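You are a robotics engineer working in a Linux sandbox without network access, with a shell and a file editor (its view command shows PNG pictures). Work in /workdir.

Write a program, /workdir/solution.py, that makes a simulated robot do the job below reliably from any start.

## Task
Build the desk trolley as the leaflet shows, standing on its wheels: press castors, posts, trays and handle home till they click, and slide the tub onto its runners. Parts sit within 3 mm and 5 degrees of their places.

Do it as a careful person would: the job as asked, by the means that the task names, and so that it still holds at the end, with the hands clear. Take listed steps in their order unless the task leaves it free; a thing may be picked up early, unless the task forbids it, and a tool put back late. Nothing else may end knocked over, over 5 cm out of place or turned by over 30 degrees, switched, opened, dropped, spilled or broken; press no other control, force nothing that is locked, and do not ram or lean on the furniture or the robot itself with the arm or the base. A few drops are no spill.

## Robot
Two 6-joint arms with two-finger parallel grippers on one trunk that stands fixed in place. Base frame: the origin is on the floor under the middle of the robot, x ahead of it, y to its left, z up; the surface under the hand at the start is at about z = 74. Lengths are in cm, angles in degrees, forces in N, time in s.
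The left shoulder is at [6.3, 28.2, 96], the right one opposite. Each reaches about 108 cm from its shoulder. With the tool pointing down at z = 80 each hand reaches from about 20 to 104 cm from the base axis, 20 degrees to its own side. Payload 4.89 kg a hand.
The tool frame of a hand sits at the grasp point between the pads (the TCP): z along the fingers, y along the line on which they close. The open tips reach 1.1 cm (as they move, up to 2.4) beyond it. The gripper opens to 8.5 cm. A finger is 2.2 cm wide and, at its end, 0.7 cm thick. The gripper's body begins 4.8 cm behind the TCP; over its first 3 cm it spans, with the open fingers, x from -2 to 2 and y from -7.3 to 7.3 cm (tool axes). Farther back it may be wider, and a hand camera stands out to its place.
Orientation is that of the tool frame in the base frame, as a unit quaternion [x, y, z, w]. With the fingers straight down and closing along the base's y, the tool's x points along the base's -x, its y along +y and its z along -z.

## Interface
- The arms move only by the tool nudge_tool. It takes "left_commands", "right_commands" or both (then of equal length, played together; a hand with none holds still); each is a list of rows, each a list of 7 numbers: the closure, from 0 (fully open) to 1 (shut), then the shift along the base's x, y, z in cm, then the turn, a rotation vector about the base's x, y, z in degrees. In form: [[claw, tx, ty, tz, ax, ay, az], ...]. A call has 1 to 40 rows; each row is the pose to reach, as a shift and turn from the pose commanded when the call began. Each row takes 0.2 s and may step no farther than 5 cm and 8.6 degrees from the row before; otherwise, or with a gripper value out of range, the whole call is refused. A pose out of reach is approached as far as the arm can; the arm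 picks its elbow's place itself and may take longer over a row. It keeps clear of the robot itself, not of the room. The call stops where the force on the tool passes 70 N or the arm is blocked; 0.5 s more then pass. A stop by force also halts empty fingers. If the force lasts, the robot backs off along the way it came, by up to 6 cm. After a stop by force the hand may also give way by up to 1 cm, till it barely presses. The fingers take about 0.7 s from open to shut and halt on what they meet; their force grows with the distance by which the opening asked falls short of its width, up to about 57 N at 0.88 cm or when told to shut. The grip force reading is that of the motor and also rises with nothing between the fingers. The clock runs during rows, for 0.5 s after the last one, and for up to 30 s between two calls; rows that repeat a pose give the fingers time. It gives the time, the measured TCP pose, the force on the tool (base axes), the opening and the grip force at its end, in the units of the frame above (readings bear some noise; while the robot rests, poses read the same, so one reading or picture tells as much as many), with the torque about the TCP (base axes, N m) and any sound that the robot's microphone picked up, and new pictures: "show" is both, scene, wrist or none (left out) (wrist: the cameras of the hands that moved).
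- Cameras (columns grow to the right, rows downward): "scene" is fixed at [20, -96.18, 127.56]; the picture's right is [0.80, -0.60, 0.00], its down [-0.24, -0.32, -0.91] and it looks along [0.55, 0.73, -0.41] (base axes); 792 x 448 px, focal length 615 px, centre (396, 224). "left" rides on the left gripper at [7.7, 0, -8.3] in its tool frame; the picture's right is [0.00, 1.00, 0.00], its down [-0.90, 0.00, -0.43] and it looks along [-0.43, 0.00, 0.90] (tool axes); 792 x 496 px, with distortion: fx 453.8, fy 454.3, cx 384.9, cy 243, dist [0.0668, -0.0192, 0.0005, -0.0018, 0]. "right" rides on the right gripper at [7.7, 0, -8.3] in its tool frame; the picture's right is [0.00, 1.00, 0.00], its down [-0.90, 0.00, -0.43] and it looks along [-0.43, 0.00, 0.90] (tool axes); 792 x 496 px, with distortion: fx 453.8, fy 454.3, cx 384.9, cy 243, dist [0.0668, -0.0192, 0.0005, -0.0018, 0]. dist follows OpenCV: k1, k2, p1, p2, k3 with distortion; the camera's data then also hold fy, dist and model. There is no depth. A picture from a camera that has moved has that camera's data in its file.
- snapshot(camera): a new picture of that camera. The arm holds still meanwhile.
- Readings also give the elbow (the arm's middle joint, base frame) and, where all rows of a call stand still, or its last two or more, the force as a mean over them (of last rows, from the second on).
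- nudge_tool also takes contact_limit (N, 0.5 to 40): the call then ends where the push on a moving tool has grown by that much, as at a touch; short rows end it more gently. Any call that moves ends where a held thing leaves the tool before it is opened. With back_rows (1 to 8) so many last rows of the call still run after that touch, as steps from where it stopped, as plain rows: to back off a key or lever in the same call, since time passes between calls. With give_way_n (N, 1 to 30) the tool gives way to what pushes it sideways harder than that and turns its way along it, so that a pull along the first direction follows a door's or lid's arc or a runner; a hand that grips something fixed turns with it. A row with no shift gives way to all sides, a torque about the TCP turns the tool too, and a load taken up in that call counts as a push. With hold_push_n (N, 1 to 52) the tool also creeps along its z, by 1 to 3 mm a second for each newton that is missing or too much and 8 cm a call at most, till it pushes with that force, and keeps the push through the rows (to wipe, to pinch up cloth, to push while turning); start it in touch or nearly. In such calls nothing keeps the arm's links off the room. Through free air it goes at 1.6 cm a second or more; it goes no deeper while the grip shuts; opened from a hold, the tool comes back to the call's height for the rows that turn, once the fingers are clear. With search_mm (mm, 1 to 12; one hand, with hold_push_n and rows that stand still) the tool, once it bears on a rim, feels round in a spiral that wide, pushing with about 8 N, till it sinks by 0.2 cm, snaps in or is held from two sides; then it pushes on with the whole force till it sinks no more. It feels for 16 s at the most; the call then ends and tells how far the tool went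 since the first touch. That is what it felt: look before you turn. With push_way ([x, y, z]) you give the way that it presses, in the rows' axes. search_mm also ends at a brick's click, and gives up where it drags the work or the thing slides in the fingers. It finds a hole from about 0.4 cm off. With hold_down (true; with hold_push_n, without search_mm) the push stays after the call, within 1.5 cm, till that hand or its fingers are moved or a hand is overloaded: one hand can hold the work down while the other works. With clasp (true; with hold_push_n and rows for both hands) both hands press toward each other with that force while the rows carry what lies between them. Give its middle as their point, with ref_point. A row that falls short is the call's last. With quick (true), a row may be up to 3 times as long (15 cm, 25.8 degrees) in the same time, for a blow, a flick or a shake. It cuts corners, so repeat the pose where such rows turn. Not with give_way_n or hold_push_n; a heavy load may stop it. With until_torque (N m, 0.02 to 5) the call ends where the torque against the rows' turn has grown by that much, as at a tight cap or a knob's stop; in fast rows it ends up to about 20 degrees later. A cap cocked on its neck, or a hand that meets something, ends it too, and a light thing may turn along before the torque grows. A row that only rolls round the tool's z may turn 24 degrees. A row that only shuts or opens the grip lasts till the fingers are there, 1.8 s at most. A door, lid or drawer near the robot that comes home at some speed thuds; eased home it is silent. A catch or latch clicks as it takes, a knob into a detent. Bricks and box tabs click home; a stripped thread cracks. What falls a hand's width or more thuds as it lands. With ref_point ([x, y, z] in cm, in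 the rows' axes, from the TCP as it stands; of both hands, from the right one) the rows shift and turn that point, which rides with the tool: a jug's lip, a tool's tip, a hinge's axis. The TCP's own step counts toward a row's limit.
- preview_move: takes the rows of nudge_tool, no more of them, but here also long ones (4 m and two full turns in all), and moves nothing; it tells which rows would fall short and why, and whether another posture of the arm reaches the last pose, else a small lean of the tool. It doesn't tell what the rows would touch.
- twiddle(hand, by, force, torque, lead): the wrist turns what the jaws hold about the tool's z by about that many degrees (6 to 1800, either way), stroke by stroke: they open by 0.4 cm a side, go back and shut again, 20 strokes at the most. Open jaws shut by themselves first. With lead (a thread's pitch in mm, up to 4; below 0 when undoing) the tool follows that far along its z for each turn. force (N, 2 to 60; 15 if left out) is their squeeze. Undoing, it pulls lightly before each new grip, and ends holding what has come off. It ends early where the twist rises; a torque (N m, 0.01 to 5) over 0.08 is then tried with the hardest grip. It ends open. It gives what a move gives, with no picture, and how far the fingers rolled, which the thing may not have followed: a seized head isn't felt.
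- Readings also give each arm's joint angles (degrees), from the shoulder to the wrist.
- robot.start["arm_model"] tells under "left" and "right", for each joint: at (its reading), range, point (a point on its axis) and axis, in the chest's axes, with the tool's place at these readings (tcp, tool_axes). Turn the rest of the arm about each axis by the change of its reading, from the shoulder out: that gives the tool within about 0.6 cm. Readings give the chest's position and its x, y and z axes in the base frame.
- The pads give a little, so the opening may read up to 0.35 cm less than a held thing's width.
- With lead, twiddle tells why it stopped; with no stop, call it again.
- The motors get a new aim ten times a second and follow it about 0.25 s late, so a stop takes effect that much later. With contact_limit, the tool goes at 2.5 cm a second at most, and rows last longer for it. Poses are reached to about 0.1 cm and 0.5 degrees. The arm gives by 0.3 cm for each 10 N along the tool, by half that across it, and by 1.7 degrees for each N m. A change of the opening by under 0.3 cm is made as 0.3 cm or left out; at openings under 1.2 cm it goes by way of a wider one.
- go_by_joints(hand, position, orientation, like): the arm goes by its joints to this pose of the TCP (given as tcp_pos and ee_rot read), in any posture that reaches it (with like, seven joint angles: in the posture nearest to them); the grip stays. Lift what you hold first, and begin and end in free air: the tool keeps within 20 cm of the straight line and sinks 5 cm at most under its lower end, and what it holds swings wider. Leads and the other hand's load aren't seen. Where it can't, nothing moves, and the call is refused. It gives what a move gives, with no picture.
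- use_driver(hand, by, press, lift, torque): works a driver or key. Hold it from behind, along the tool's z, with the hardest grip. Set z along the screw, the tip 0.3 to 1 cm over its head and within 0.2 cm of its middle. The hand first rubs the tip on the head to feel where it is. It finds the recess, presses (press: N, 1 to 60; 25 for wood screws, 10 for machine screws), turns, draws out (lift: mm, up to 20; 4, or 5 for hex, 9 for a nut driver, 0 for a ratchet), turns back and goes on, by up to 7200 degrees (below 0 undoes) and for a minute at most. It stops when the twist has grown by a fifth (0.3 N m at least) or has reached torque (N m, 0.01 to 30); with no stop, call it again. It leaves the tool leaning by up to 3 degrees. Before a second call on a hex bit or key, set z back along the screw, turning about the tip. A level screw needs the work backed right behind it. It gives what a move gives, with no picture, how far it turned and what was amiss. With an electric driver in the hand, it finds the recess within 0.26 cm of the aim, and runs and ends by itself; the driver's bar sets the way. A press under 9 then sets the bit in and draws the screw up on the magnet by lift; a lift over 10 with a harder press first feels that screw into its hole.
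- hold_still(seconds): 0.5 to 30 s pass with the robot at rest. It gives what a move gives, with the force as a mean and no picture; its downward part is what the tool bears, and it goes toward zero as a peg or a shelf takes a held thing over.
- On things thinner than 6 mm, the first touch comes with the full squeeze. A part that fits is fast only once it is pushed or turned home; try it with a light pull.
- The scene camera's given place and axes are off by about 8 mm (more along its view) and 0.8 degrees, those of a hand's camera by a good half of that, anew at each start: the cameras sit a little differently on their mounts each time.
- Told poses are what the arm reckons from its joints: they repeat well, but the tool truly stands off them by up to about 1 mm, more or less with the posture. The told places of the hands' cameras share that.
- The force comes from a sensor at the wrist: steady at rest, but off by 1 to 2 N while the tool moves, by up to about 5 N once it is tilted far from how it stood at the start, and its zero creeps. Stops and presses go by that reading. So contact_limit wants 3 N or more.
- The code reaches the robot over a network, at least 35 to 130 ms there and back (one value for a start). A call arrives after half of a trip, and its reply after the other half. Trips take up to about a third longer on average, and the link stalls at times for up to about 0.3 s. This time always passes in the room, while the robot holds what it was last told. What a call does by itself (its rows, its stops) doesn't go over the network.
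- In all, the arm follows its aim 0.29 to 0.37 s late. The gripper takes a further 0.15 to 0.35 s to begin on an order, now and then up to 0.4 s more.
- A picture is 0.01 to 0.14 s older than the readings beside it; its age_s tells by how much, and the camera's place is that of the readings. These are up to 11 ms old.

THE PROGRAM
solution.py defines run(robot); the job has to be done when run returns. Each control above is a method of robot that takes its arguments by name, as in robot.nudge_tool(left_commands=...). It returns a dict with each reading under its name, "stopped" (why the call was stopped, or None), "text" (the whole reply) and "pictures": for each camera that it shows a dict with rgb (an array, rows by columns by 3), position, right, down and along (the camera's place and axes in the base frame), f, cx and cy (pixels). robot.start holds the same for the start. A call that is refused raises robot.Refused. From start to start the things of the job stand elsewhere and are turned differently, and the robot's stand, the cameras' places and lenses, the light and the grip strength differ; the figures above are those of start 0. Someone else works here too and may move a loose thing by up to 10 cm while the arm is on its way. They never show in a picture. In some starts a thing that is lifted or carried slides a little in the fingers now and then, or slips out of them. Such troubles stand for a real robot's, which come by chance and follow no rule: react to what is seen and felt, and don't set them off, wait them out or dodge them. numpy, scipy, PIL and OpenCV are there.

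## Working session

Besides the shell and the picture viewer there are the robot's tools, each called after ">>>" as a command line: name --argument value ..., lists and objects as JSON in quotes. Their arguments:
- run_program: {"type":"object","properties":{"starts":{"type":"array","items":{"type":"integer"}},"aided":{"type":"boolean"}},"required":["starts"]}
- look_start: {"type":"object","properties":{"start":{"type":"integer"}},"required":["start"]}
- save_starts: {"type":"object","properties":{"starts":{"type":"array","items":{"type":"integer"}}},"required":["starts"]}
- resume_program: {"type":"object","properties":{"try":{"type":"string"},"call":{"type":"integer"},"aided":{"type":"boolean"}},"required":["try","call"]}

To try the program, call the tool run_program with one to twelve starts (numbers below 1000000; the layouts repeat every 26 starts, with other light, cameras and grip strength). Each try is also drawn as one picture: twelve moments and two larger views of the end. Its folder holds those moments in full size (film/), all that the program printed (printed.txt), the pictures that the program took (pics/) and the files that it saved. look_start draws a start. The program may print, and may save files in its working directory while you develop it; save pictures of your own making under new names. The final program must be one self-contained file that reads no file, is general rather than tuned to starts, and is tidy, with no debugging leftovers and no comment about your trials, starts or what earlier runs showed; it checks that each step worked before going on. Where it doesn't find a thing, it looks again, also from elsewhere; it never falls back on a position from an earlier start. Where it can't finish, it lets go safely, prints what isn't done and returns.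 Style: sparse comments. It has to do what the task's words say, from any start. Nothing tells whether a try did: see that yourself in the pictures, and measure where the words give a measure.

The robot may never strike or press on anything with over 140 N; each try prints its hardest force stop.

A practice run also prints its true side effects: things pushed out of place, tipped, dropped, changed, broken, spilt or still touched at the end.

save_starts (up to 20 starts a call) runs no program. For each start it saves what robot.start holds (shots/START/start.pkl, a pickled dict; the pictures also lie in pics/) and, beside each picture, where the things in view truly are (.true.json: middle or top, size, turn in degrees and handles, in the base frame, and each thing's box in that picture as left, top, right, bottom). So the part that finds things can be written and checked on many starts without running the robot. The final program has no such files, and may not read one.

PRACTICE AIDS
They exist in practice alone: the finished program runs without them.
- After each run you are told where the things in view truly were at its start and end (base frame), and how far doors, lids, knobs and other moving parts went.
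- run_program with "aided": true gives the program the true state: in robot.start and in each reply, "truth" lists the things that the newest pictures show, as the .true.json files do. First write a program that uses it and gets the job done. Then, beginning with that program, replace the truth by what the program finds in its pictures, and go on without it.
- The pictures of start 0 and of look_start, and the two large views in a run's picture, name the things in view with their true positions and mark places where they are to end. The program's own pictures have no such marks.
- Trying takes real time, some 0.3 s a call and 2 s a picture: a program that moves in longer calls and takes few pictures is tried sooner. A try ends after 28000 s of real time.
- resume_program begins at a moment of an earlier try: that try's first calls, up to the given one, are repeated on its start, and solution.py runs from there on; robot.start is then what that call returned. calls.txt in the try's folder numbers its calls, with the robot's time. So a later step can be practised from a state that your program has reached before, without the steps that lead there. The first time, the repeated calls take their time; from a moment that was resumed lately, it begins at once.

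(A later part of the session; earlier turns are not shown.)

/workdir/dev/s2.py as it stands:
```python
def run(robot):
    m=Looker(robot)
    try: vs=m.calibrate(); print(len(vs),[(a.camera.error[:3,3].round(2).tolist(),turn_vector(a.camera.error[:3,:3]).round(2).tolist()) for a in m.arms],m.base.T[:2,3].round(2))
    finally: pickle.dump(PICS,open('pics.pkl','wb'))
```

```bash
cd /workdir && cat src/j_job.py
```

```text
# ---------------------------------------------------------------- the job

HARDEST = 52
DEPTH = 1.1
TOP = pose(None, 2 * TIER * Z)
HANDLE_SEAT = shifted(TOP, (CORNERS[0, 0], 0, RIM))
TUB_HOME = shifted(TOP, -(TUB_HANGS + TUB_RIM) * Z)
END_GRASPS = wall_grasps((WALL / 2 - WALL_X, 0, 2 * TIER + 1.4), X)


def side_grasps(side):
    return [grasp for x in (0, 2.5, -2.5, 5, -5)
            for grasp in wall_grasps((x, side[1] * (WALL_Y - WALL / 2), 2 * TIER + 1.4), Y, abs(x) / 25)] + END_GRASPS


def both_ways(seat):
    return [(0.0, seat @ flat(0, 0, 0, yaw)) for yaw in (0, 180)]


class Builder(Handler):
    """Puts the trolley together. A seat is a part's pose in the trolley's axes, once it is home."""

    def __init__(self, robot):
        super().__init__(robot)
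        self.tub, self.tub_off = None, 0.0
        self.unloaded = np.zeros(3)

    def goals(self, seats):
        return [(cost, self.trolley.T @ seat) for cost, seat in seats]

    def fetch(self, name, seats, grasps=None, arms=None):
        """Takes up a loose part so that it can go into one of the seats; gives the arm and that seat."""
        grasps, goals = grasps or GRASPS[name], self.goals(seats)
        plan_for = lambda thing: self.choose(thing, grasps, goals, arms)
        if not self.parts(name):
            raise Trouble(f"no {name} is in view")
        thing = min(self.parts(name), key=lambda thing: getattr(plan_for(thing), "cost", np.inf))
        if name in SEARCHES and thing.T[2, 2] < 0.99:
            self.inspect(thing)
        plan = plan_for(thing)
        if plan:
            self.pick(plan.arm, thing, plan.grasp)
            if plan.grasp.swings:
                plan.arm.hold, plan.arm.swing = inv(plan.hold), -19.0
            return plan.arm, seats[plan.goal][1]
        plan = self.choose(thing, GRASPS[name])
        if not plan:
            raise Trouble(f"the {name} can't be gripped where it lies")
        self.pick(plan.arm, thing, plan.grasp)
        if name != "handle":
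            raise Trouble(f"the {name} has to be gripped another way")
        plan = self.hand_over(plan.arm, bar_grasps((0, 20, -20, 35, -35), (0, 20, -20), (0, 1.5, -1.5), (1.0,)), goals)
        return plan.arm, seats[plan.goal][1]

    def tool_for(self, arm, seat):
        return self.trolley.T @ seat @ inv(arm.hold)

    def bring(self, arm, seat, offset, spots=(0.3 * Z,)):
        """Holds the load off its seat by offset, with the load and the trolley measured there."""
        self.travel(arm, shifted(self.tool_for(arm, seat), offset + 1.2 * unit(offset)))
        for _ in range(3):
            before = self.tool_for(arm, seat)
            self.measure(arm, (self.trolley.T @ seat)[:3, 3] + spots, 1 if arm.load.name in ("castor", "post") else 2)
            if not self.settle(arm, shifted(self.tool_for(arm, seat), offset), 5):
                break
            far, bent = apart(before, self.tool_for(arm, seat))
            if far < 0.5 and bent < 3:
                return
        raise Trouble(f"the {arm.load.name} didn't come to its place")

    def insert(self, arm, seat):
        """Lowers the load into its seat as far as it goes freely; gives the tool's pose for when it is home."""
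        for _ in range(4):
            self.bring(arm, seat, (DEPTH + 1.0) * Z)
            self.unloaded, self.snapped = arm.force, False
            if (self.thread if arm.grasp.swings else self.probe)(arm, seat):
                return self.tool_for(arm, seat)
            self.shift(arm, 1.5 * Z)
            wedged = (arm.force - self.unloaded)[2] < -1.4
            if wedged:
                self.slide(arm, shifted(self.tool_for(arm, seat), 0.15 * Z), 0.3, 12)
                return self.tool_for(arm, seat)
        raise Trouble(f"the {arm.load.name} doesn't go into its place")

    def thread(self, arm, seat):
        """Sets the tip of a hanging castor in its hole, then brings the stem upright."""
        goal, home = self.tool_for(arm, seat), self.trolley.T @ seat
        tip = apply(home @ about_axle(arm.swing), -STEM * Z) - apply(home, -STEM * Z)
        self.settle(arm, shifted(goal, (DEPTH + 0.4) * Z - tip))
        for by in ((DEPTH - 0.2) * Z - tip, (DEPTH - 0.4) * Z, 0.15 * Z):
            if not self.slide(arm, shifted(goal, by), 0.3, 5):
                break
        return arm.T[2, 3] - goal[2, 3] < 0.5

    def probe(self, arm, seat):
        """Dips the load into its seat; where it meets the rim, again a little aside. Wide parts tilt, so they get less push."""
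        goal, first = self.tool_for(arm, seat), self.random.uniform(0, 360)
        low, entered, step = (0.3, 1.02, 0.14) if arm.load.name == "post" else (0.65, 0.9, 0.09)
        for aside in [0 * X] + [turn(Z, first + 60 * k) @ (step * X) for k in range(6)]:
            over, dipped = (shifted(goal, aside + height * Z) for height in (DEPTH + 0.45, low))
            up = shifted(arm.aim, max(over[2, 3] - arm.aim[2, 3], 0) * Z)
            self.follow(arm, [up, up, over, over, *straight(over, dipped, 0.2), dipped], contact_limit=20)
            if arm.T[2, 3] - goal[2, 3] < entered:
                if arm.load.name != "post":
                    self.slide(arm, shifted(goal, aside + 0.15 * Z), 0.2, 8)
                return True
        return False

    def press(self, arm, floor, way=-Z):
        """Pushes on step by step till a click is heard, but not below floor; tells whether it was."""
        for _ in range(14):
            if self.snapped or (arm.force - self.unloaded)[2] > HARDEST or arm.T[2, 3] < floor:
                break
            self.shift(arm, 0.35 * way)
        self.relax(arm)
        return self.snapped

    def poke(self, thing, point):
        """Presses a point of a seated part with the shut fingertips."""
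        plan = self.choose(thing, touches(point, 0.0))
        if not plan:
            raise Trouble(f"the {thing.name} can't be reached to press it")
        arm = plan.arm
        self.approach(arm, thing, plan.grasp, [0.2, 0.2, 0.05, 0.1, 0.1, 1])
        self.unloaded, self.snapped = arm.force, False
        done = self.press(arm, arm.T[2, 3] - 1.6)
        self.shift(arm, 6 * Z)
        if not done:
            raise Trouble(f"the {thing.name} didn't click home")

    def attach(self, thing, seat):
        shape = Shape().add(self.trolley.shape, np.zeros(3))
        if thing.name == "castor":
            shape.add(SWIVEL, seat[:3, 3] - SWIVEL.rods[0][1])
            self.wheel_seats.append(seat)
        else:
            shape.add(thing.shape, seat[:3, 3])
        if thing.name == "top":
            self.trolley.T = self.trolley.T @ pose(seat[:3, :3])
        self.trolley.reshape(shape)
        self.things.remove(thing)
        self.wanted[thing.name] -= 1

    def check_seated(self, arm, thing, seat):
        """Looks whether a part that has been let go of lies in its seat."""
        P = apply(thing.T, thing.core[::1 + len(thing.core) // 12])
        views = [self.watch(self.other(arm), P, thing)]
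        views.append(self.watch(arm, P, thing, [views[0].eye]))
        self.trolley.T = self.levelled(self.trolley.T)
        fits = [thing.fit([0.3, 0.3, 0.3, 4, 4, 2]), self.trolley.fit(STANDING)]
        adjust(views, fits, COARSE, unpinned(views[1:]))
        thing.T, self.trolley.T = (fit.T for fit in fits)
        corners = CORNERS[:2] * (0, 1, 0) if thing.name == "handle" else CORNERS
        off = np.linalg.norm(apply(thing.T, corners) - apply(self.trolley.T @ seat, corners), axis=1).max()
        if min(fit.score for fit in fits) < TRUSTED or off > 1.15:
            raise Trouble(f"the {thing.name} doesn't lie in its seat")

    def mount_castor(self, corner):
        outward = heading(np.sign(corner))
        seats = [(abs(by) / 60, flat(*corner[:2], -STUB, outward + by) @ UPSIDE_DOWN) for by in range(-165, 181, 15)]
        arm, seat = self.fetch("castor", seats)
        for _ in range(3):
            goal = self.insert(arm, seat)
            if self.press(arm, goal[2, 3] - 0.35):
                castor = arm.load
                self.let_go(arm)
                return self.attach(castor, seat)
            self.shift(arm, 3 * Z)
        raise Trouble("the castor didn't click home")

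    def mount_post(self, corner, tier):
        arm, seat = self.fetch("post", [(0.0, flat(*corner[:2], tier * TIER + RIM, spin)) for spin in range(0, 360, 15)])
        post = arm.load
        done = self.press(arm, self.insert(arm, seat)[2, 3] - 0.5)
        self.let_go(arm)
        if not done:
            post.T = self.trolley.T @ seat
            self.poke(post, POST * Z)
        self.attach(post, seat)

    def mount_tray(self, name, tier):
        arm, seat = self.fetch(name, both_ways(pose(None, tier * TIER * Z)))
        tray = arm.load
        self.insert(arm, seat)
        self.relax(arm)
        self.let_go(arm)
        self.check_seated(arm, tray, seat)
        self.poke(tray, FLOOR * Z)
        self.attach(tray, seat)

    def steady(self, arm, grasps, avoid):
        """Takes hold of the trolley's top, clear of what the other arm is going to do; follows how that shifts it."""
        plan = self.choose(self.trolley, grasps, arms=[arm], extra=avoid)
        if not plan:
            raise Trouble("the trolley can't be held")
        seen = lambda: adjust([self.look(arm)], [self.trolley.fit(LYING)], FINE, others=bodies(self.things, self.trolley)).T
        measured = self.trolley.T
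        self.approach(arm, self.trolley, plan.grasp, STANDING)
        self.trolley.T = before = seen()
        self.close(arm, self.trolley, plan.grasp)
        self.trolley.T = seen() @ inv(before) @ (measured if apart(measured, before)[0] < 0.6 else before)

    def mount_handle(self):
        direct = [grasp for grasp in GRASPS["handle"] if grasp.T[2, 2] < -0.55]
        arm, seat = self.fetch("handle", [(0.0, HANDLE_SEAT)], direct)
        handle = arm.load
        self.insert(arm, seat)
        self.relax(arm)
        self.let_go(arm)
        self.check_seated(arm, handle, seat)
        outward = self.trolley.T[:3, 0]
        arm = self.left if outward[1] > 0 else self.right
        for inward in (0.4, 0.25, 0.55):
            plan = self.choose(handle, bar_grasps((0, 15), (10, 0, -10, 25), (0,), (1.0,)), arms=[arm])
            if not plan:
                break
            if not self.other(arm).grasp:
                self.steady(self.other(arm), END_GRASPS, arm.things(handle.T @ plan.grasp.T, 3.4))
            self.seize(arm, handle, plan.grasp, [0.3, 0.3, 0.1, 2, 2, 1])
            self.unloaded, self.snapped = arm.force, False
            start = arm.aim
            done = self.press(arm, arm.T[2, 3] - 1.0, -Z - inward * outward)
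            self.slide(arm, start)
            self.let_go(arm)
            if done:
                self.let_go(self.other(arm))
                return self.attach(handle, seat)
        raise Trouble("the handle didn't click home")

    def hang_tub(self):
        """Slides the tub onto its runners as far as the fingers can hold it."""
        out = Y * -np.sign(self.trolley.T[0, 1])
        arm, seat = self.fetch("tub", both_ways(shifted(TUB_HOME, 5.2 * out + 0.25 * Z)))
        tub, holder = arm.load, self.other(arm)
        grip = arm.T[:3, 3] + 1.2 * arm.T[:3, 2]
        arm.hold = inv(arm.T) @ swung(tub.T, turn(np.cross(Z, tub.middle - grip), TUB_SAG), grip)
        self.measure(arm, helps=0)
        away = lambda by: by * self.trolley.T[:3, :3] @ out
        mouth = [x * self.trolley.T[:3, 0] + away(2) + z * Z for x in (-9, 9) for z in (-5, 5)]
        for _ in range(4):
            self.bring(arm, seat, away(9.5), mouth)
            self.steady(holder, side_grasps(-out), arm.things(self.tool_for(arm, seat), 3.0) + arm.things())
            goal = self.tool_for(arm, seat)
            self.settle(arm, shifted(goal, away(8.3)), 5)
            if self.slide(arm, shifted(goal, away(6)), 0.25, 4) and self.slide(arm, goal, 0.8, 8):
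                break
            self.slide(arm, shifted(goal, away(9.5)), 1.0)
            self.let_go(holder)
        else:
            raise Trouble("the tub doesn't go onto its runners")
        self.shift(arm, -0.3 * Z)
        arm.grasp = Grasp(arm.grasp.T, WALL, 1.8)
        self.let_go(arm)
        self.tub, self.tub_off = tub, 5.2 * out[1]
        tub.name, self.wanted["tub"] = "hanging tub", 0

    def locate_tub(self, arm):
        """Finds how far the tub hangs from the middle of its runners."""
        tub, views = self.tub, []
        tub.T = self.trolley.T @ shifted(TUB_HOME, self.tub_off * Y)
        front = -5.9 * np.sign(tub.T[0, 1])
        P, ahead = apply(tub.T, [(x, front, z) for x in (-5.9, 5.9) for z in (0.5, 3.3)]), apply(tub.T, 6 * front * Y)
        for _ in range(2):
            views.append(self.watch(arm, P, tub, [ahead] + [view.eye for view in views], (64, 75, 84), (24, 30, 36)))
        fits = [tub.fit([0.15, 0.5, 0.05, 0.5, 0.5, 1], axes=tub.T[:3, :3]), self.trolley.fit(STANDING)]
        adjust(views, fits, NEAR, unpinned(views))
        if min(fit.score for fit in fits) < TRUSTED:
            raise Trouble("the tub doesn't hang on its runners")
        tub.T, self.trolley.T = (fit.T for fit in fits)
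        self.tub_off = (inv(self.trolley.T) @ tub.T)[1, 3]

    def push_tub(self):
        """Pushes the tub to the middle of its runners with the fingertips, while the other hand holds the trolley."""
        free = [arm for arm in self.arms if not arm.grasp]
        arm = min(free, key=lambda arm: math.dist(arm.T[:3, 3], self.tub.middle))
        for _ in range(5):
            self.locate_tub(arm)
            if abs(self.tub_off) < 0.24:
                self.tub = None
                return
            way = -np.sign(self.tub_off) * Y
            along = self.trolley.T[:3, :3] @ way
            for tool in nudges(way):
                end = self.trolley.T @ shifted(TUB_HOME, -0.05 * way) @ tool
                start = shifted(end, -(abs(self.tub_off) + 2.5) * along)
                if self.clearance(arm, straight(start, end, 1.0), self.around(arm, [self.tub]), 4.5).min() > 0.2:
                    break
            else:
                raise Trouble("the tub can't be reached to push it")
            if not self.other(arm).grasp:
                self.steady(self.other(arm), side_grasps(way), arm.things(start, 4.5) + arm.things(end, 4.5))
            self.spread(arm, 4.5)
            self.travel(arm, start)
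            self.settle(arm, start)
            self.slide(arm, end, 0.4, 8)
            self.pause()
            self.tub_off = -way[1] * min((end - arm.T)[:3, 3] @ along + 0.05, abs(self.tub_off))
            self.tub.T = self.trolley.T @ shifted(TUB_HOME, self.tub_off * Y)
            self.shift(arm, -4 * along, 2.0)
        raise Trouble("the tub is not in the middle of its runners")

    def sites(self):
        """Places for the trolley to be built on."""
        y = self.trolley.T[1, 3]
        sites = [(abs(dx - 13) / 10 + abs(dy) / 20 + abs(yaw) / 25, flat(self.table.edge + dx, y + dy, TABLE + WHEELS_HIGH, end + yaw))
                 for dx in (11.5, 13, 15) for dy in (0, -3, 3, -6, 6, -10, 10) for yaw in (0, 10, -10, 20, -20) for end in (90, -90)]
        room = room_for(self.trolley, [T for _, T in sites], self.things[1:])
        return [(cost + (3 - gap) / 3, T) for (cost, T), gap in zip(sites, room) if gap > 0.8]

    def way_to_edge(self, things):
        """The freest way for the base to where a long side overhangs the table's edge."""
        start, ways = self.trolley.T, []
        square = turn(Z, -wrap(heading(start[:3, 0]) - 90, 180)) @ start[:3, :3]
        for dy, first in itertools.product((0, 1, -1, 2, -2, 4, -4, 6, -6, 9, -9), (0, 0.5, 1)):
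            end = pose(square, (self.table.edge + WALL_Y - 3.5, start[1, 3] + dy, start[2, 3]))
            via = pose(square, start[:3, 3] + first * dy * Y)
            path = [T for a, b in ((start, via), (via, end)) for T in straight(a, b, 1.0)]
            ways.append((min(room_for(self.trolley, path[1:], things).min(), 1.5) - abs(dy) / 40, path))
        return max(ways, key=lambda way: way[0])

    def drag_to_edge(self):
        room, path = self.way_to_edge(self.things[1:])
        if room < 0.4:
            for part in self.parts("handle", "post"):
                if room_for(self.trolley, path, [part]).min() < 1:
                    self.clear_away(part)
            path = self.way_to_edge(self.things[1:])[1]
        plan = self.choose(self.trolley, touches(np.zeros(3), 6.0, Z), [(0.0, path[-1])])
        if not plan:
            raise Trouble("the base can't be reached to move it")
        arm = plan.arm
        self.approach(arm, self.trolley, plan.grasp, STANDING)
        self.unloaded = arm.force
        for _ in range(8):
            if (arm.force - self.unloaded)[2] < 7:
                self.shift(arm, -0.25 * Z if (arm.force - self.unloaded)[2] > 2 else -0.4 * Z)
        hold = inv(self.trolley.T) @ arm.aim
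        path = self.way_to_edge(self.things[1:])[1]
        self.follow(arm, [T @ hold for T in path + path[-1:]])
        self.trolley.T = arm.aim @ inv(hold)
        self.shift(arm, 7 * Z)
        self.locate_trolley(arm)

    def clear_away(self, part):
        self.inspect(part)
        plan = self.choose(part, GRASPS[part.name])
        if plan:
            x, y = self.trolley.T[:2, 3]
            lane = Thing("lane", Shape().box((self.table.edge, y - 13, TABLE), (x + 7, y + 13, TABLE + 9)), np.eye(4))
            self.pick(plan.arm, part, plan.grasp)
            self.put_aside(plan.arm, [lane])

    def turn_over(self):
        """Stands the base on its wheels."""
        for _ in range(4):
            if self.upright:
                return
            sites = self.sites()
            plan = sites and self.choose(self.trolley, GRASPS["base"], sites)
            if not plan:
                self.drag_to_edge()
                continue
            arm = plan.arm
            self.pick(arm, self.trolley, plan.grasp)
            self.set_down(arm, sites[plan.goal][1])
            self.locate_trolley(arm)
        if not self.upright:
            raise Trouble("the base can't be turned over")

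    def recover(self):
        """Frees the hands, and looks at everything afresh."""
        for arm in self.arms:
            if arm.grasp and not arm.load:
                self.let_go(arm)
        for arm in self.arms:
            if arm.load:
                views, corners = [], apply(self.trolley.T, CORNERS)
                with contextlib.suppress(Trouble):
                    for _ in range(3):
                        views.append(self.watch(self.other(arm), corners, self.trolley, [view.eye for view in views],
                                                (20, 35, 50), (42, 48)))
                    self.find_trolley(views)
                self.put_aside(arm)
        self.take_stock(self.sweep(3))

    def persist(self, step, *args):
        for left in range(5, -1, -1):
            try:
                if left < 5:
                    self.recover()
                return step(*args)
            except Trouble as trouble:
                print(f"{trouble}; {'looking again' if left else 'giving up'}")
                if not left:
                    raise

    def far_first(self):
        return sorted(CORNERS, key=lambda corner: -math.dist(apply(self.trolley.T, corner), self.left.shoulder))

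    def build(self):
        self.calibrate()
        for corner in self.far_first():
            self.persist(self.mount_castor, corner)
        self.persist(self.turn_over)
        for tier, tray in enumerate(("shelf", "top")):
            for corner in self.far_first():
                self.persist(self.mount_post, corner, tier)
            self.persist(self.mount_tray, tray, tier + 1)
        self.persist(self.mount_handle)
        self.persist(self.hang_tub)
        self.persist(self.push_tub)

    def withdraw(self):
        """Lets go of everything, and takes the hands away."""
        for arm in sorted(self.arms, key=lambda arm: arm.load is None):
            try:
                if arm.load:
                    self.put_aside(arm)
            except Trouble:
                self.slide(arm, shifted(arm.aim, (TABLE - arm.load.corners()[:, 2].min()) * Z), 0.5, 5)
            if arm.grasp:
                self.let_go(arm)
        for arm in self.arms:
            with contextlib.suppress(Trouble):
                self.park(arm)

    def undone(self):
        return [f"{count} x {name}" for name, count in self.wanted.items() if count] + ["pushing the tub in"] * bool(self.tub)


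def run(robot):
    builder = Builder(robot)
    try:
        builder.build()
    except Trouble:
        print("Not done:", ", ".join(builder.undone()))
    else:
        print("The trolley is built.")
    with contextlib.suppress(Trouble):
        builder.withdraw()
```

```bash
cd /workdir && cat dev/b.sh dev/r.sh dev/rec.py; echo ------; cat tmp/d3.py; echo ------; cat tmp/pv.py; echo -----; cat tmp/s4.py tmp/sum.py; ls tmp/states; ls runs | tail -30
```

```text
#!/bin/bash
# dev build: all of src plus the given extra files
cd /workdir; python3 - "$@" <<'PY'
import sys,glob
parts=[open(f).read().strip('\n') for f in sorted(glob.glob('src/[a-z]_*.py'))+sys.argv[1:]]
open('solution.py','w').write('\n\n\n'.join(parts)+'\n')
PY
python3 -m py_compile solution.py && rm -rf __pycache__
#!/bin/bash
# build for resume: r.sh RUN CALL ['python statements']
cd /workdir; echo "RESUME=('$(basename runs/$1*)',$2); $3" > /tmp/res.py; dev/b.sh dev/rec.py /tmp/res.py
import pickle, time, traceback
MAXCALL=MAXSTEP=1e9; VERBOSE=0; SEEN=set(); PICS=[]; LOG=open('log.txt','w'); CALLS=[0]
def P4(T): return '(%.2f %.2f %.2f y%.1f t%.1f)'%(*T[:3,3],heading(T[:3,0]),angle(T[:3,2],Z))
def log(*a): print(f'[{CALLS[0]} p{len(PICS)} {time.process_time():.0f}s]',*a,file=LOG,flush=True)
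class Done(BaseException): pass
T0=time.time()
class Spy:
    def __init__(s,r): s.r=r; s.start=r.start; s.Refused=r.Refused
    def __getattr__(s,k):
        f=getattr(s.r,k)
        def g(**kw):
            if CALLS[0]>=MAXCALL: raise Done
            CALLS[0]+=1; r=f(**kw); s.last=r
            if VERBOSE and k!='snapshot': log(k,{a:(len(v),np.round(v[-1],1).tolist()) if 'comm' in a else v for a,v in kw.items()},r['text'][:VERBOSE].replace('\n',' | '))
            if r.get('stopped'): h='left' if 'left_commands' in kw else 'right'; log('   STOP',r['stopped'].replace('stopped in ','').replace('the force on the tool changed by as much as was asked','touch')[:31],r[h+'_tcp_pos'],r[h+'_ft_force'])
            for l in r['text'].split('\n')[:3]:
                if k=='nudge_tool' and not r.get('stopped') and not l.startswith(('t:','left_','right_','heard')) and l not in SEEN: SEEN.add(l); log('   TEXT',l[:200])
            for l in r['text'].split('\n'):
                if l.startswith('heard'): log('  ',l)
            return r
        return g
_look=Mover.look
def look(self,arm):
    v=_look(self,arm); p=dict(self.robot.last['pictures'][arm.name]); p['rgb']=cv2.imencode('.png',p['rgb'],[cv2.IMWRITE_PNG_COMPRESSION,1])[1]
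    v.n=len(PICS)
    PICS.append(dict(pic=p,cam=arm.name,T={a.name:a.T for a in self.arms},w={a.name:a.width for a in self.arms},err=arm.camera.error,cast=arm.camera.cast,things=[(t.name,t.T) for t in self.things],wanted=dict(self.wanted),call=CALLS[0],fits=[])); return v
Mover.look=look
_adjust=adjust
def adjust(views,fits,*a,**k):
    r=_adjust(views,fits,*a,**k); LAST[:]=[views,fits]; return r
LAST=[]
def keep():
    for v in LAST[0]: PICS[v.n]['fits']+=[(f.shape.__dict__,f.T,f.score) for f in LAST[1]]
    return 'pics',[v.n for v in LAST[0]],'scores',[round(float(f.score),2) for f in LAST[1]]
def show(x):
    if isinstance(x,Arm): return x.name
    if isinstance(x,Thing): return x.name+(P4(x.T) if x.T is not None else '')
    if isinstance(x,np.ndarray): return P4(x) if x.shape==(4,4) else str(x.round(2)) if x.size<5 else ''
    if isinstance(x,Grasp): return f'G(w{x.width:.1f} o{x.opening} c{x.cost:.2f})'
    if isinstance(x,Plan): return f'Plan({x.cost:.2f} {x.arm.name} {show(x.grasp)})'
    if isinstance(x,(str,int,bool,float,type(None),np.bool_)): return str(x)
    return ''
def traced(name,after=None,before=True):
    f=getattr(Builder,name)
    def g(self,*a,**k):
        if before: log(name,*map(show,a))
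        try: r=f(self,*a,**k)
        except Trouble as t:
            if not getattr(t,'told',0): t.told=1; log('!!',name,t,*(keep() if LAST else ()))
            raise
        if after: log('  ',name,'->',*after(self,r,*a))
        return r
    setattr(Builder,name,g)
for n in 'mount_castor mount_post mount_tray mount_handle hang_tub push_tub turn_over drag_to_edge clear_away recover put_aside hand_over steady poke set_down fetch persist'.split(): traced(n,before=n not in('fetch','persist'))
traced('take_stock',lambda s,r,*a:[show(t) for t in s.things[2:] if t.name!='holder' and not (t.name=='post' and t.T[2,2]>0.99)]+[len(s.holders),len(s.parts('post'))],False)
traced('steady',lambda s,r,*a:[show(s.trolley),*keep()],False)
traced('inspect',lambda s,r,t:[show(t),*keep()],False)
traced('approach',lambda s,r,arm,t,g,sp:[arm.name,show(t),show(g),'tool',P4(arm.T),*keep()],False)
traced('close',lambda s,r,arm,*a:[arm.width],False)
traced('measure',lambda s,r,arm,*a:[show(arm.load),show(s.trolley),'hold',np.round(arm.hold[:3,3],2),'swing %.1f'%arm.swing if arm.grasp.swings else '',*keep()],False)
traced('check_seated',lambda s,r,arm,t,seat:[P4(inv(s.trolley.T@seat)@t.T),*keep()],False)
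traced('locate_tub',lambda s,r,*a:[P4(inv(s.trolley.T@TUB_HOME)@s.tub.T),show(s.trolley),*keep()],False)
traced('locate_trolley',lambda s,r,*a:[show(s.trolley),*keep()],False)
traced('insert',lambda s,r,arm,*a:[(arm.T[:3,3]-r[:3,3]).round(2),(arm.force-s.unloaded).round(1),'tool',P4(arm.T)],False)
_follow=Builder.follow
def follow(self,arm,poses,**k):
    r=_follow(self,arm,poses,**k)
    if k.get('contact_limit')==20: log('   dip',(arm.T[:3,3]-poses[-1][:3,3]+(0,0,.3 if arm.load.name=='post' else .65)).round(2),(arm.force-self.unloaded).round(1))
    return r
Builder.follow=follow
_relax=Builder.relax
def relax(self,arm):
    log('   relax',P4(arm.T),(arm.force-getattr(self,'unloaded',0)).round(1),self.snapped); _relax(self,arm)
Builder.relax=relax
_travel=Builder.travel
def travel(self,arm,goal,*a):
    A=arm.aim
    try: _travel(self,arm,goal,*a)
    except Trouble: log('   travel',arm.name,P4(A),'->',P4(goal),self.clearance(arm,[A,goal]).round(2),'other',P4(self.other(arm).T)); STATES['t%d'%CALLS[0]]=dump(self),goal; raise
    if apart(arm.T,goal)[0]>0.3 or apart(arm.T,goal)[1]>1.5: log('   SHORT',arm.name,P4(A),'->',P4(goal),'at',P4(arm.T),'other',P4(self.other(arm).T))
Builder.travel=travel
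STATES={}; STEP=[0]; RESUME=None
def dump(s):
    return dict(more=dict(wheel_seats=list(s.wheel_seats),tub_off=s.tub_off),grasps=[a.grasp and a.grasp.__dict__.copy() for a in s.arms],step=STEP[0],wanted=dict(s.wanted),things=[{k:(dict(v.__dict__) if k=='shape' else v) for k,v in t.__dict__.items() if k!='crate'} for t in s.things],
                arms=[(a.camera.error,a.camera.cast,a.claw,a.T,a.width) for a in s.arms])
def restore(s,d):
    s.wanted=dict(d['wanted']); s.things=[]
    for t in d['things']:
        sh=Shape(); sh.__dict__.update(t['shape']); th=Thing(t['name'],sh); th.__dict__.update({k:v for k,v in t.items() if k!='shape'}); s.things.append(th)
        if th.name in SHAPES: th.reshape(SHAPES[th.name])
    s.table,s.leaflet,s.trolley=s.things[:3]; s.holders=s.parts('holder'); s.__dict__.update(d.get('more',{})); s.tub=(s.parts('hanging tub') or [None])[0]
    for a,g in zip(s.arms,d.get('grasps',[])): a.grasp=g and Grasp(g['T'],g['width'],g['opening'])
    for a,(e,c,claw,T,w) in zip(s.arms,d['arms']): a.camera.error,a.camera.cast,a.claw,a.T,a.aim,a.width=e,c,claw,T,T,w
_persist=Builder.persist; _calibrate=Builder.calibrate; SKIP=[0]
def persist(self,step,*a):
    STEP[0]+=1
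    if STEP[0]<SKIP[0]: return
    STATES[CALLS[0]]=dump(self); log('== step',STEP[0],'wall %.0f'%(time.time()-T0))
    if STEP[0]>MAXSTEP: raise Done
    return _persist(self,step,*a)
def calibrate(self):
    if not RESUME: return _calibrate(self)
    d=pickle.load(open(f'/workdir/runs/{RESUME[0]}/states.pkl','rb'))[RESUME[1]]; restore(self,d); SKIP[0]=d['step']; CALLS[0]=RESUME[1]
Builder.persist=persist; Builder.calibrate=calibrate
_run=run
def run(robot):
    if 'left_tcp_pos' not in robot.start: robot.start=robot.hold_still(seconds=0.5)
    try: _run(Spy(robot))
    except Done: pass
    except Exception: log(traceback.format_exc()); print(traceback.format_exc()[-600:])
    finally: log('end'); pickle.dump(PICS,open('pics.pkl','wb')); pickle.dump(STATES,open('states.pkl','wb'))
------
from dry import *
import traceback
def go(n):
    b=dry(builder(n,None)); out=[]; t0=time.process_time()
    _choose=b.choose
    def pick(arm,thing,grasp,_p=b.pick): out.append(arm.name[0].upper()); _p(arm,thing,grasp)
    b.pick=pick
    def persist(step,*a):
        t=time.process_time(); out.append(' '+step.__name__.replace('mount_','')[:2])
        try: step(*a)
        except Trouble as e:
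            out.append(f'[!{e}]')
            for arm in b.arms: arm.grasp=arm.load=None
            raise
        if time.process_time()-t>6: out.append('(%.0fs)'%(time.process_time()-t))
        if step.__name__=='turn_over': out.append('<%.0f,%.0f,%.0f>'%(b.trolley.T[0,3]-b.table.edge,b.trolley.T[1,3],heading(b.trolley.T[:3,0])))
    b.persist=persist; b.calibrate=lambda: None
    try: b.build(); b.withdraw()
    except Trouble: pass
    except Exception: out.append(traceback.format_exc()[-500:])
    print(n,''.join(out),b.robot.calls,'%.0fs'%(time.process_time()-t0),flush=True)
if __name__=='__main__':
    import multiprocessing as mp
    mp.Pool(2).map(go,sys.argv[1:] or sorted([f[:-4] for f in os.listdir('states')],key=int),1)
------
#!/usr/bin/env python3
"""pv.py RUN n n n [-k zoom] [-c cols] [-raw] [-z size]: logged pictures with their fits -> tmp/a.png"""
import sys; sys.path.insert(0,'/workdir/tmp')
from dv import *
load_src('abcdefghij',globals())
def P4(T): return '(%.2f %.2f %.2f y%.1f t%.1f)'%(*T[:3,3],heading(T[:3,0]),angle(T[:3,2],Z))
def mkshape(d):
    s=Shape(); s.__dict__.update(d); return s
_c={}
def pics(run):
    if run not in _c: _c[run]=pickle.load(open((glob.glob(f'/workdir/runs/{run}/pics.pkl')+glob.glob(f'/workdir/runs/{run}*/pics.pkl'))[0],'rb'))
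    return _c[run]
def view(run,n,cam=None):
    d=pics(run)[n]; p=dict(d['pic']); p['rgb']=cv2.imdecode(p['rgb'],1); h=d['cam']; o='left' if h=='right' else 'right'
    if cam is None: cam=Camera(); cam.error=d['err']; cam.cast=d.get('cast')
    v=View(p,cam,[(hand_shape(round(max(d['w'][h],0),1),False),d['T'][h]),(hand_shape(round(max(d['w'][o],0),1)),d['T'][o])]); v.d=d; v.n=n
    return v
def states(run): return pickle.load(open((glob.glob(f'/workdir/runs/{run}/states.pkl')+glob.glob(f'/workdir/runs/{run}*/states.pkl'))[0],'rb'))
def builder(run,call):
    class R: pass
    d=pickle.load(open(f'/workdir/tmp/states/{run}.pkl','rb')) if call is None else states(run)[call]
    s=Builder.__new__(Builder); s.left,s.right=s.arms=[Arm(h) for h in HANDS]; s.random=np.random.default_rng(1); s.snapped=False
    s.wanted=dict(d['wanted']); s.things=[]
    for t in d['things']:
        th=Thing(t['name'],mkshape(t['shape'])); th.__dict__.update({k:v for k,v in t.items() if k!='shape'}); s.things.append(th)
    s.table,s.leaflet,s.trolley=s.things[:3]; s.holders=s.parts('holder'); s.wheel_seats=[]; s.tub_off=0; s.unloaded=np.zeros(3); s.__dict__.update(d.get('more',{})); s.tub=(s.parts('hanging tub') or [None])[0]
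    for a,(e,c,claw,T,w) in zip(s.arms,d['arms']): a.camera.error,a.camera.cast,a.claw,a.T,a.aim,a.width=e,c,claw,T,T,w
    return s
if __name__=='__main__':
    a=sys.argv[1:]; opt=lambda k,d: float(a.pop(a.index(k)+1)) if k in a else d
    k,c,z,sc=opt('-k',1),opt('-c',2),opt('-z',0),opt('-s',1); ims=[]; ns=[int(x) for x in a[1:] if x.isdigit()]
    for n in ns:
        v=view(a[0],n); fits=[] if '-raw' in a else [(mkshape(s),T) for s,T,_ in v.d['fits'][-2:]]
        mid=lambda f: apply(f[1],np.mean(f[0].bounds(),0))
        if '-lab' in a: v.image=PAL[v.label][...,::-1].astype(np.float32)/1.15
        ims.append(overlay(v,fits,k,0.15,mid((mkshape(v.d['fits'][-2:][0][0]),v.d['fits'][-2:][0][1])) if z else None,z,flip=True))
    mont(ims,int(c),'/workdir/tmp/a.png',sc,labels=ns)
-----
"""redo take_stock offline -> tmp/states/N.pkl"""
from s2 import *
os.makedirs('/workdir/tmp/states',exist_ok=True)
for run in sys.argv[1:]:
    b=builder(run,first(run)); vs,_=views(run,1)
    if not b.parts('handle'): b.things=[t for t in b.things if t.name!='castor']; b.take_stock(vs); print(run,[(t.name,P4(t.T)) for t in b.parts('handle','castor')])
    d=states(run)[first(run)]
    d['things']=[{k:(dict(v.__dict__) if k=='shape' else v) for k,v in t.__dict__.items() if k!='crate'} for t in b.things]
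    pickle.dump(d,open('/workdir/tmp/states/%s.pkl'%run.split('start')[1],'wb'))
import sys,glob,re
for d in sorted(glob.glob(f'/workdir/runs/{sys.argv[1]}_*'),key=lambda d:int(d.split('start')[1])):
    L=open(d+'/log.txt').read().split('\n')
    l=[x for x in L if 'take_stock' in x][:1]
    w=[x for x in L if 'wall' in x][-1:]
    out=[]
    for n,x,y,z,yaw,t in re.findall(r'(\w+)\((\S+) (\S+) (\S+) y(\S+) t(\S+)\)',l[0] if l else ''): out.append(f'{n[:2]} {float(x):.0f},{float(y):.0f} {float(yaw):.0f}'+(f'/{float(t):.0f}' if n in('handle','castor') or (float(t)>1 and n!='base') else ''))
    print(d.split('start')[1],'|'.join(out),l[0][-3:] if l else L[-3:],w[0].split(']')[0][-3:] if w else '',w[0][-8:] if w else '')
1.pkl
10.pkl
11.pkl
12.pkl
13.pkl
14.pkl
2.pkl
3.pkl
4.pkl
5.pkl
6.pkl
7.pkl
8.pkl
9.pkl
031_start2
032_start0
032_start2
032_start3
033_start0
034_start0
035_start0
036_start0
037_start0
038_start0
039_start0
040_start0
041_start0
042_start0
043_start1
043_start10
043_start2
043_start7
044_start1
044_start11
044_start12
044_start13
044_start14
044_start3
044_start4
044_start5
044_start6
044_start7
044_start8
044_start9
```

```bash
cd /workdir && echo "MAXSTEP=0" > /tmp/res.py; dev/b.sh dev/rec.py /tmp/res.py; tail -3 solution.py; cat tmp/dry.py; cat tmp/s2.py | head -40
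```

```text
MAXSTEP=0
"""Planning-only robot: moves as told, sees everything as believed."""
from pv import *
import pv, time
G=pv.__dict__
class Fake:
    Refused=KeyError
    def __init__(s,b): s.b=b; s.calls=0; s.rows=0; s.st={a.name:[a.T.copy(),a.width] for a in b.arms}
    def reply(s):
        r=dict(text='heard: snap',stopped=None); s.calls+=1
        for h,(T,w) in s.st.items():
            r[h+'_ee_rot']=Rotation.from_matrix(T[:3,:3]).as_quat(); r[h+'_tcp_pos']=T[:3,3]; r[h+'_ft_force']=[0,0,0]; r[h+'_grip_width']=w
        return r
    def hold_still(s,**k): return s.reply()
    def nudge_tool(s,**k):
        for a in s.b.arms:
            if a.name+'_commands' in k:
                rows=np.array(k[a.name+'_commands']); row=rows[-1]; T=s.st[a.name][0]; s.rows+=len(rows)
                assert np.linalg.norm(np.diff(np.vstack([np.zeros(7),rows]),axis=0)[:,1:4],axis=1).max()<5
                s.st[a.name]=[pose(Rotation.from_rotvec(np.radians(row[4:])).as_matrix()@T[:3,:3],T[:3,3]+row[1:4]),a.grasp.width if a.grasp and row[0]==1 else 8.5*(1-row[0])]
        return s.reply()
class V:
    def __init__(s,arm): s.eye=(arm.T@LENS)[:3,3]; s.camera=arm.camera
def fake_adjust(views,fits,*a,**k):
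    for f in fits: f.score=1
    return fits[0]
G['confirm']=lambda *a,**k: True
G['adjust']=fake_adjust
G['fit_loose']=lambda views,thing,*a: fake_adjust(views,[thing.fit(LOOSE)])
Mover.look=lambda s,arm: V(arm)
def dry(b): b.robot=Fake(b); return b
from s1 import *
def first(run): return list(states(run))[0]
if __name__=='__main__':
  for run in sys.argv[1:]:
    b=builder(run,first(run)); vs,_=views(run,1)
    known=[t for t in b.things[1:] if t.name not in('handle','castor')]; free=open_table(b.table,b.leaflet); thing=new_part('handle')
    solid = free * np.maximum.reduce([solidity(vs, level(z), (CREAM,), (), known) for z in (0.9, 2.2, 3.6, 6.3)])
    print(run,b.table.edge,[(t.name,P4(t.T)) for t in b.holders])
    for xy in peaks(cv2.filter2D((solid > 0.4) * solid, -1, disc(6)), 0.015, 8, 3):
        poses = search(vs, thing, *SEARCHES['handle'][:1], xy, 3.6, SEARCHES['handle'][1], (0, 0.9, 1.7, 2.6), 5, known)
        print(xy)
        for T in poses:
            f=best_fit(vs,thing,[T],LOOSE,bodies(known),4); print('   ',P4(T),P4(f.T),round(f.score,2))
    cv2.imwrite(f'/workdir/tmp/sol_{run}.png',(solid*255)[::-1,::-1].astype(np.uint8))
```

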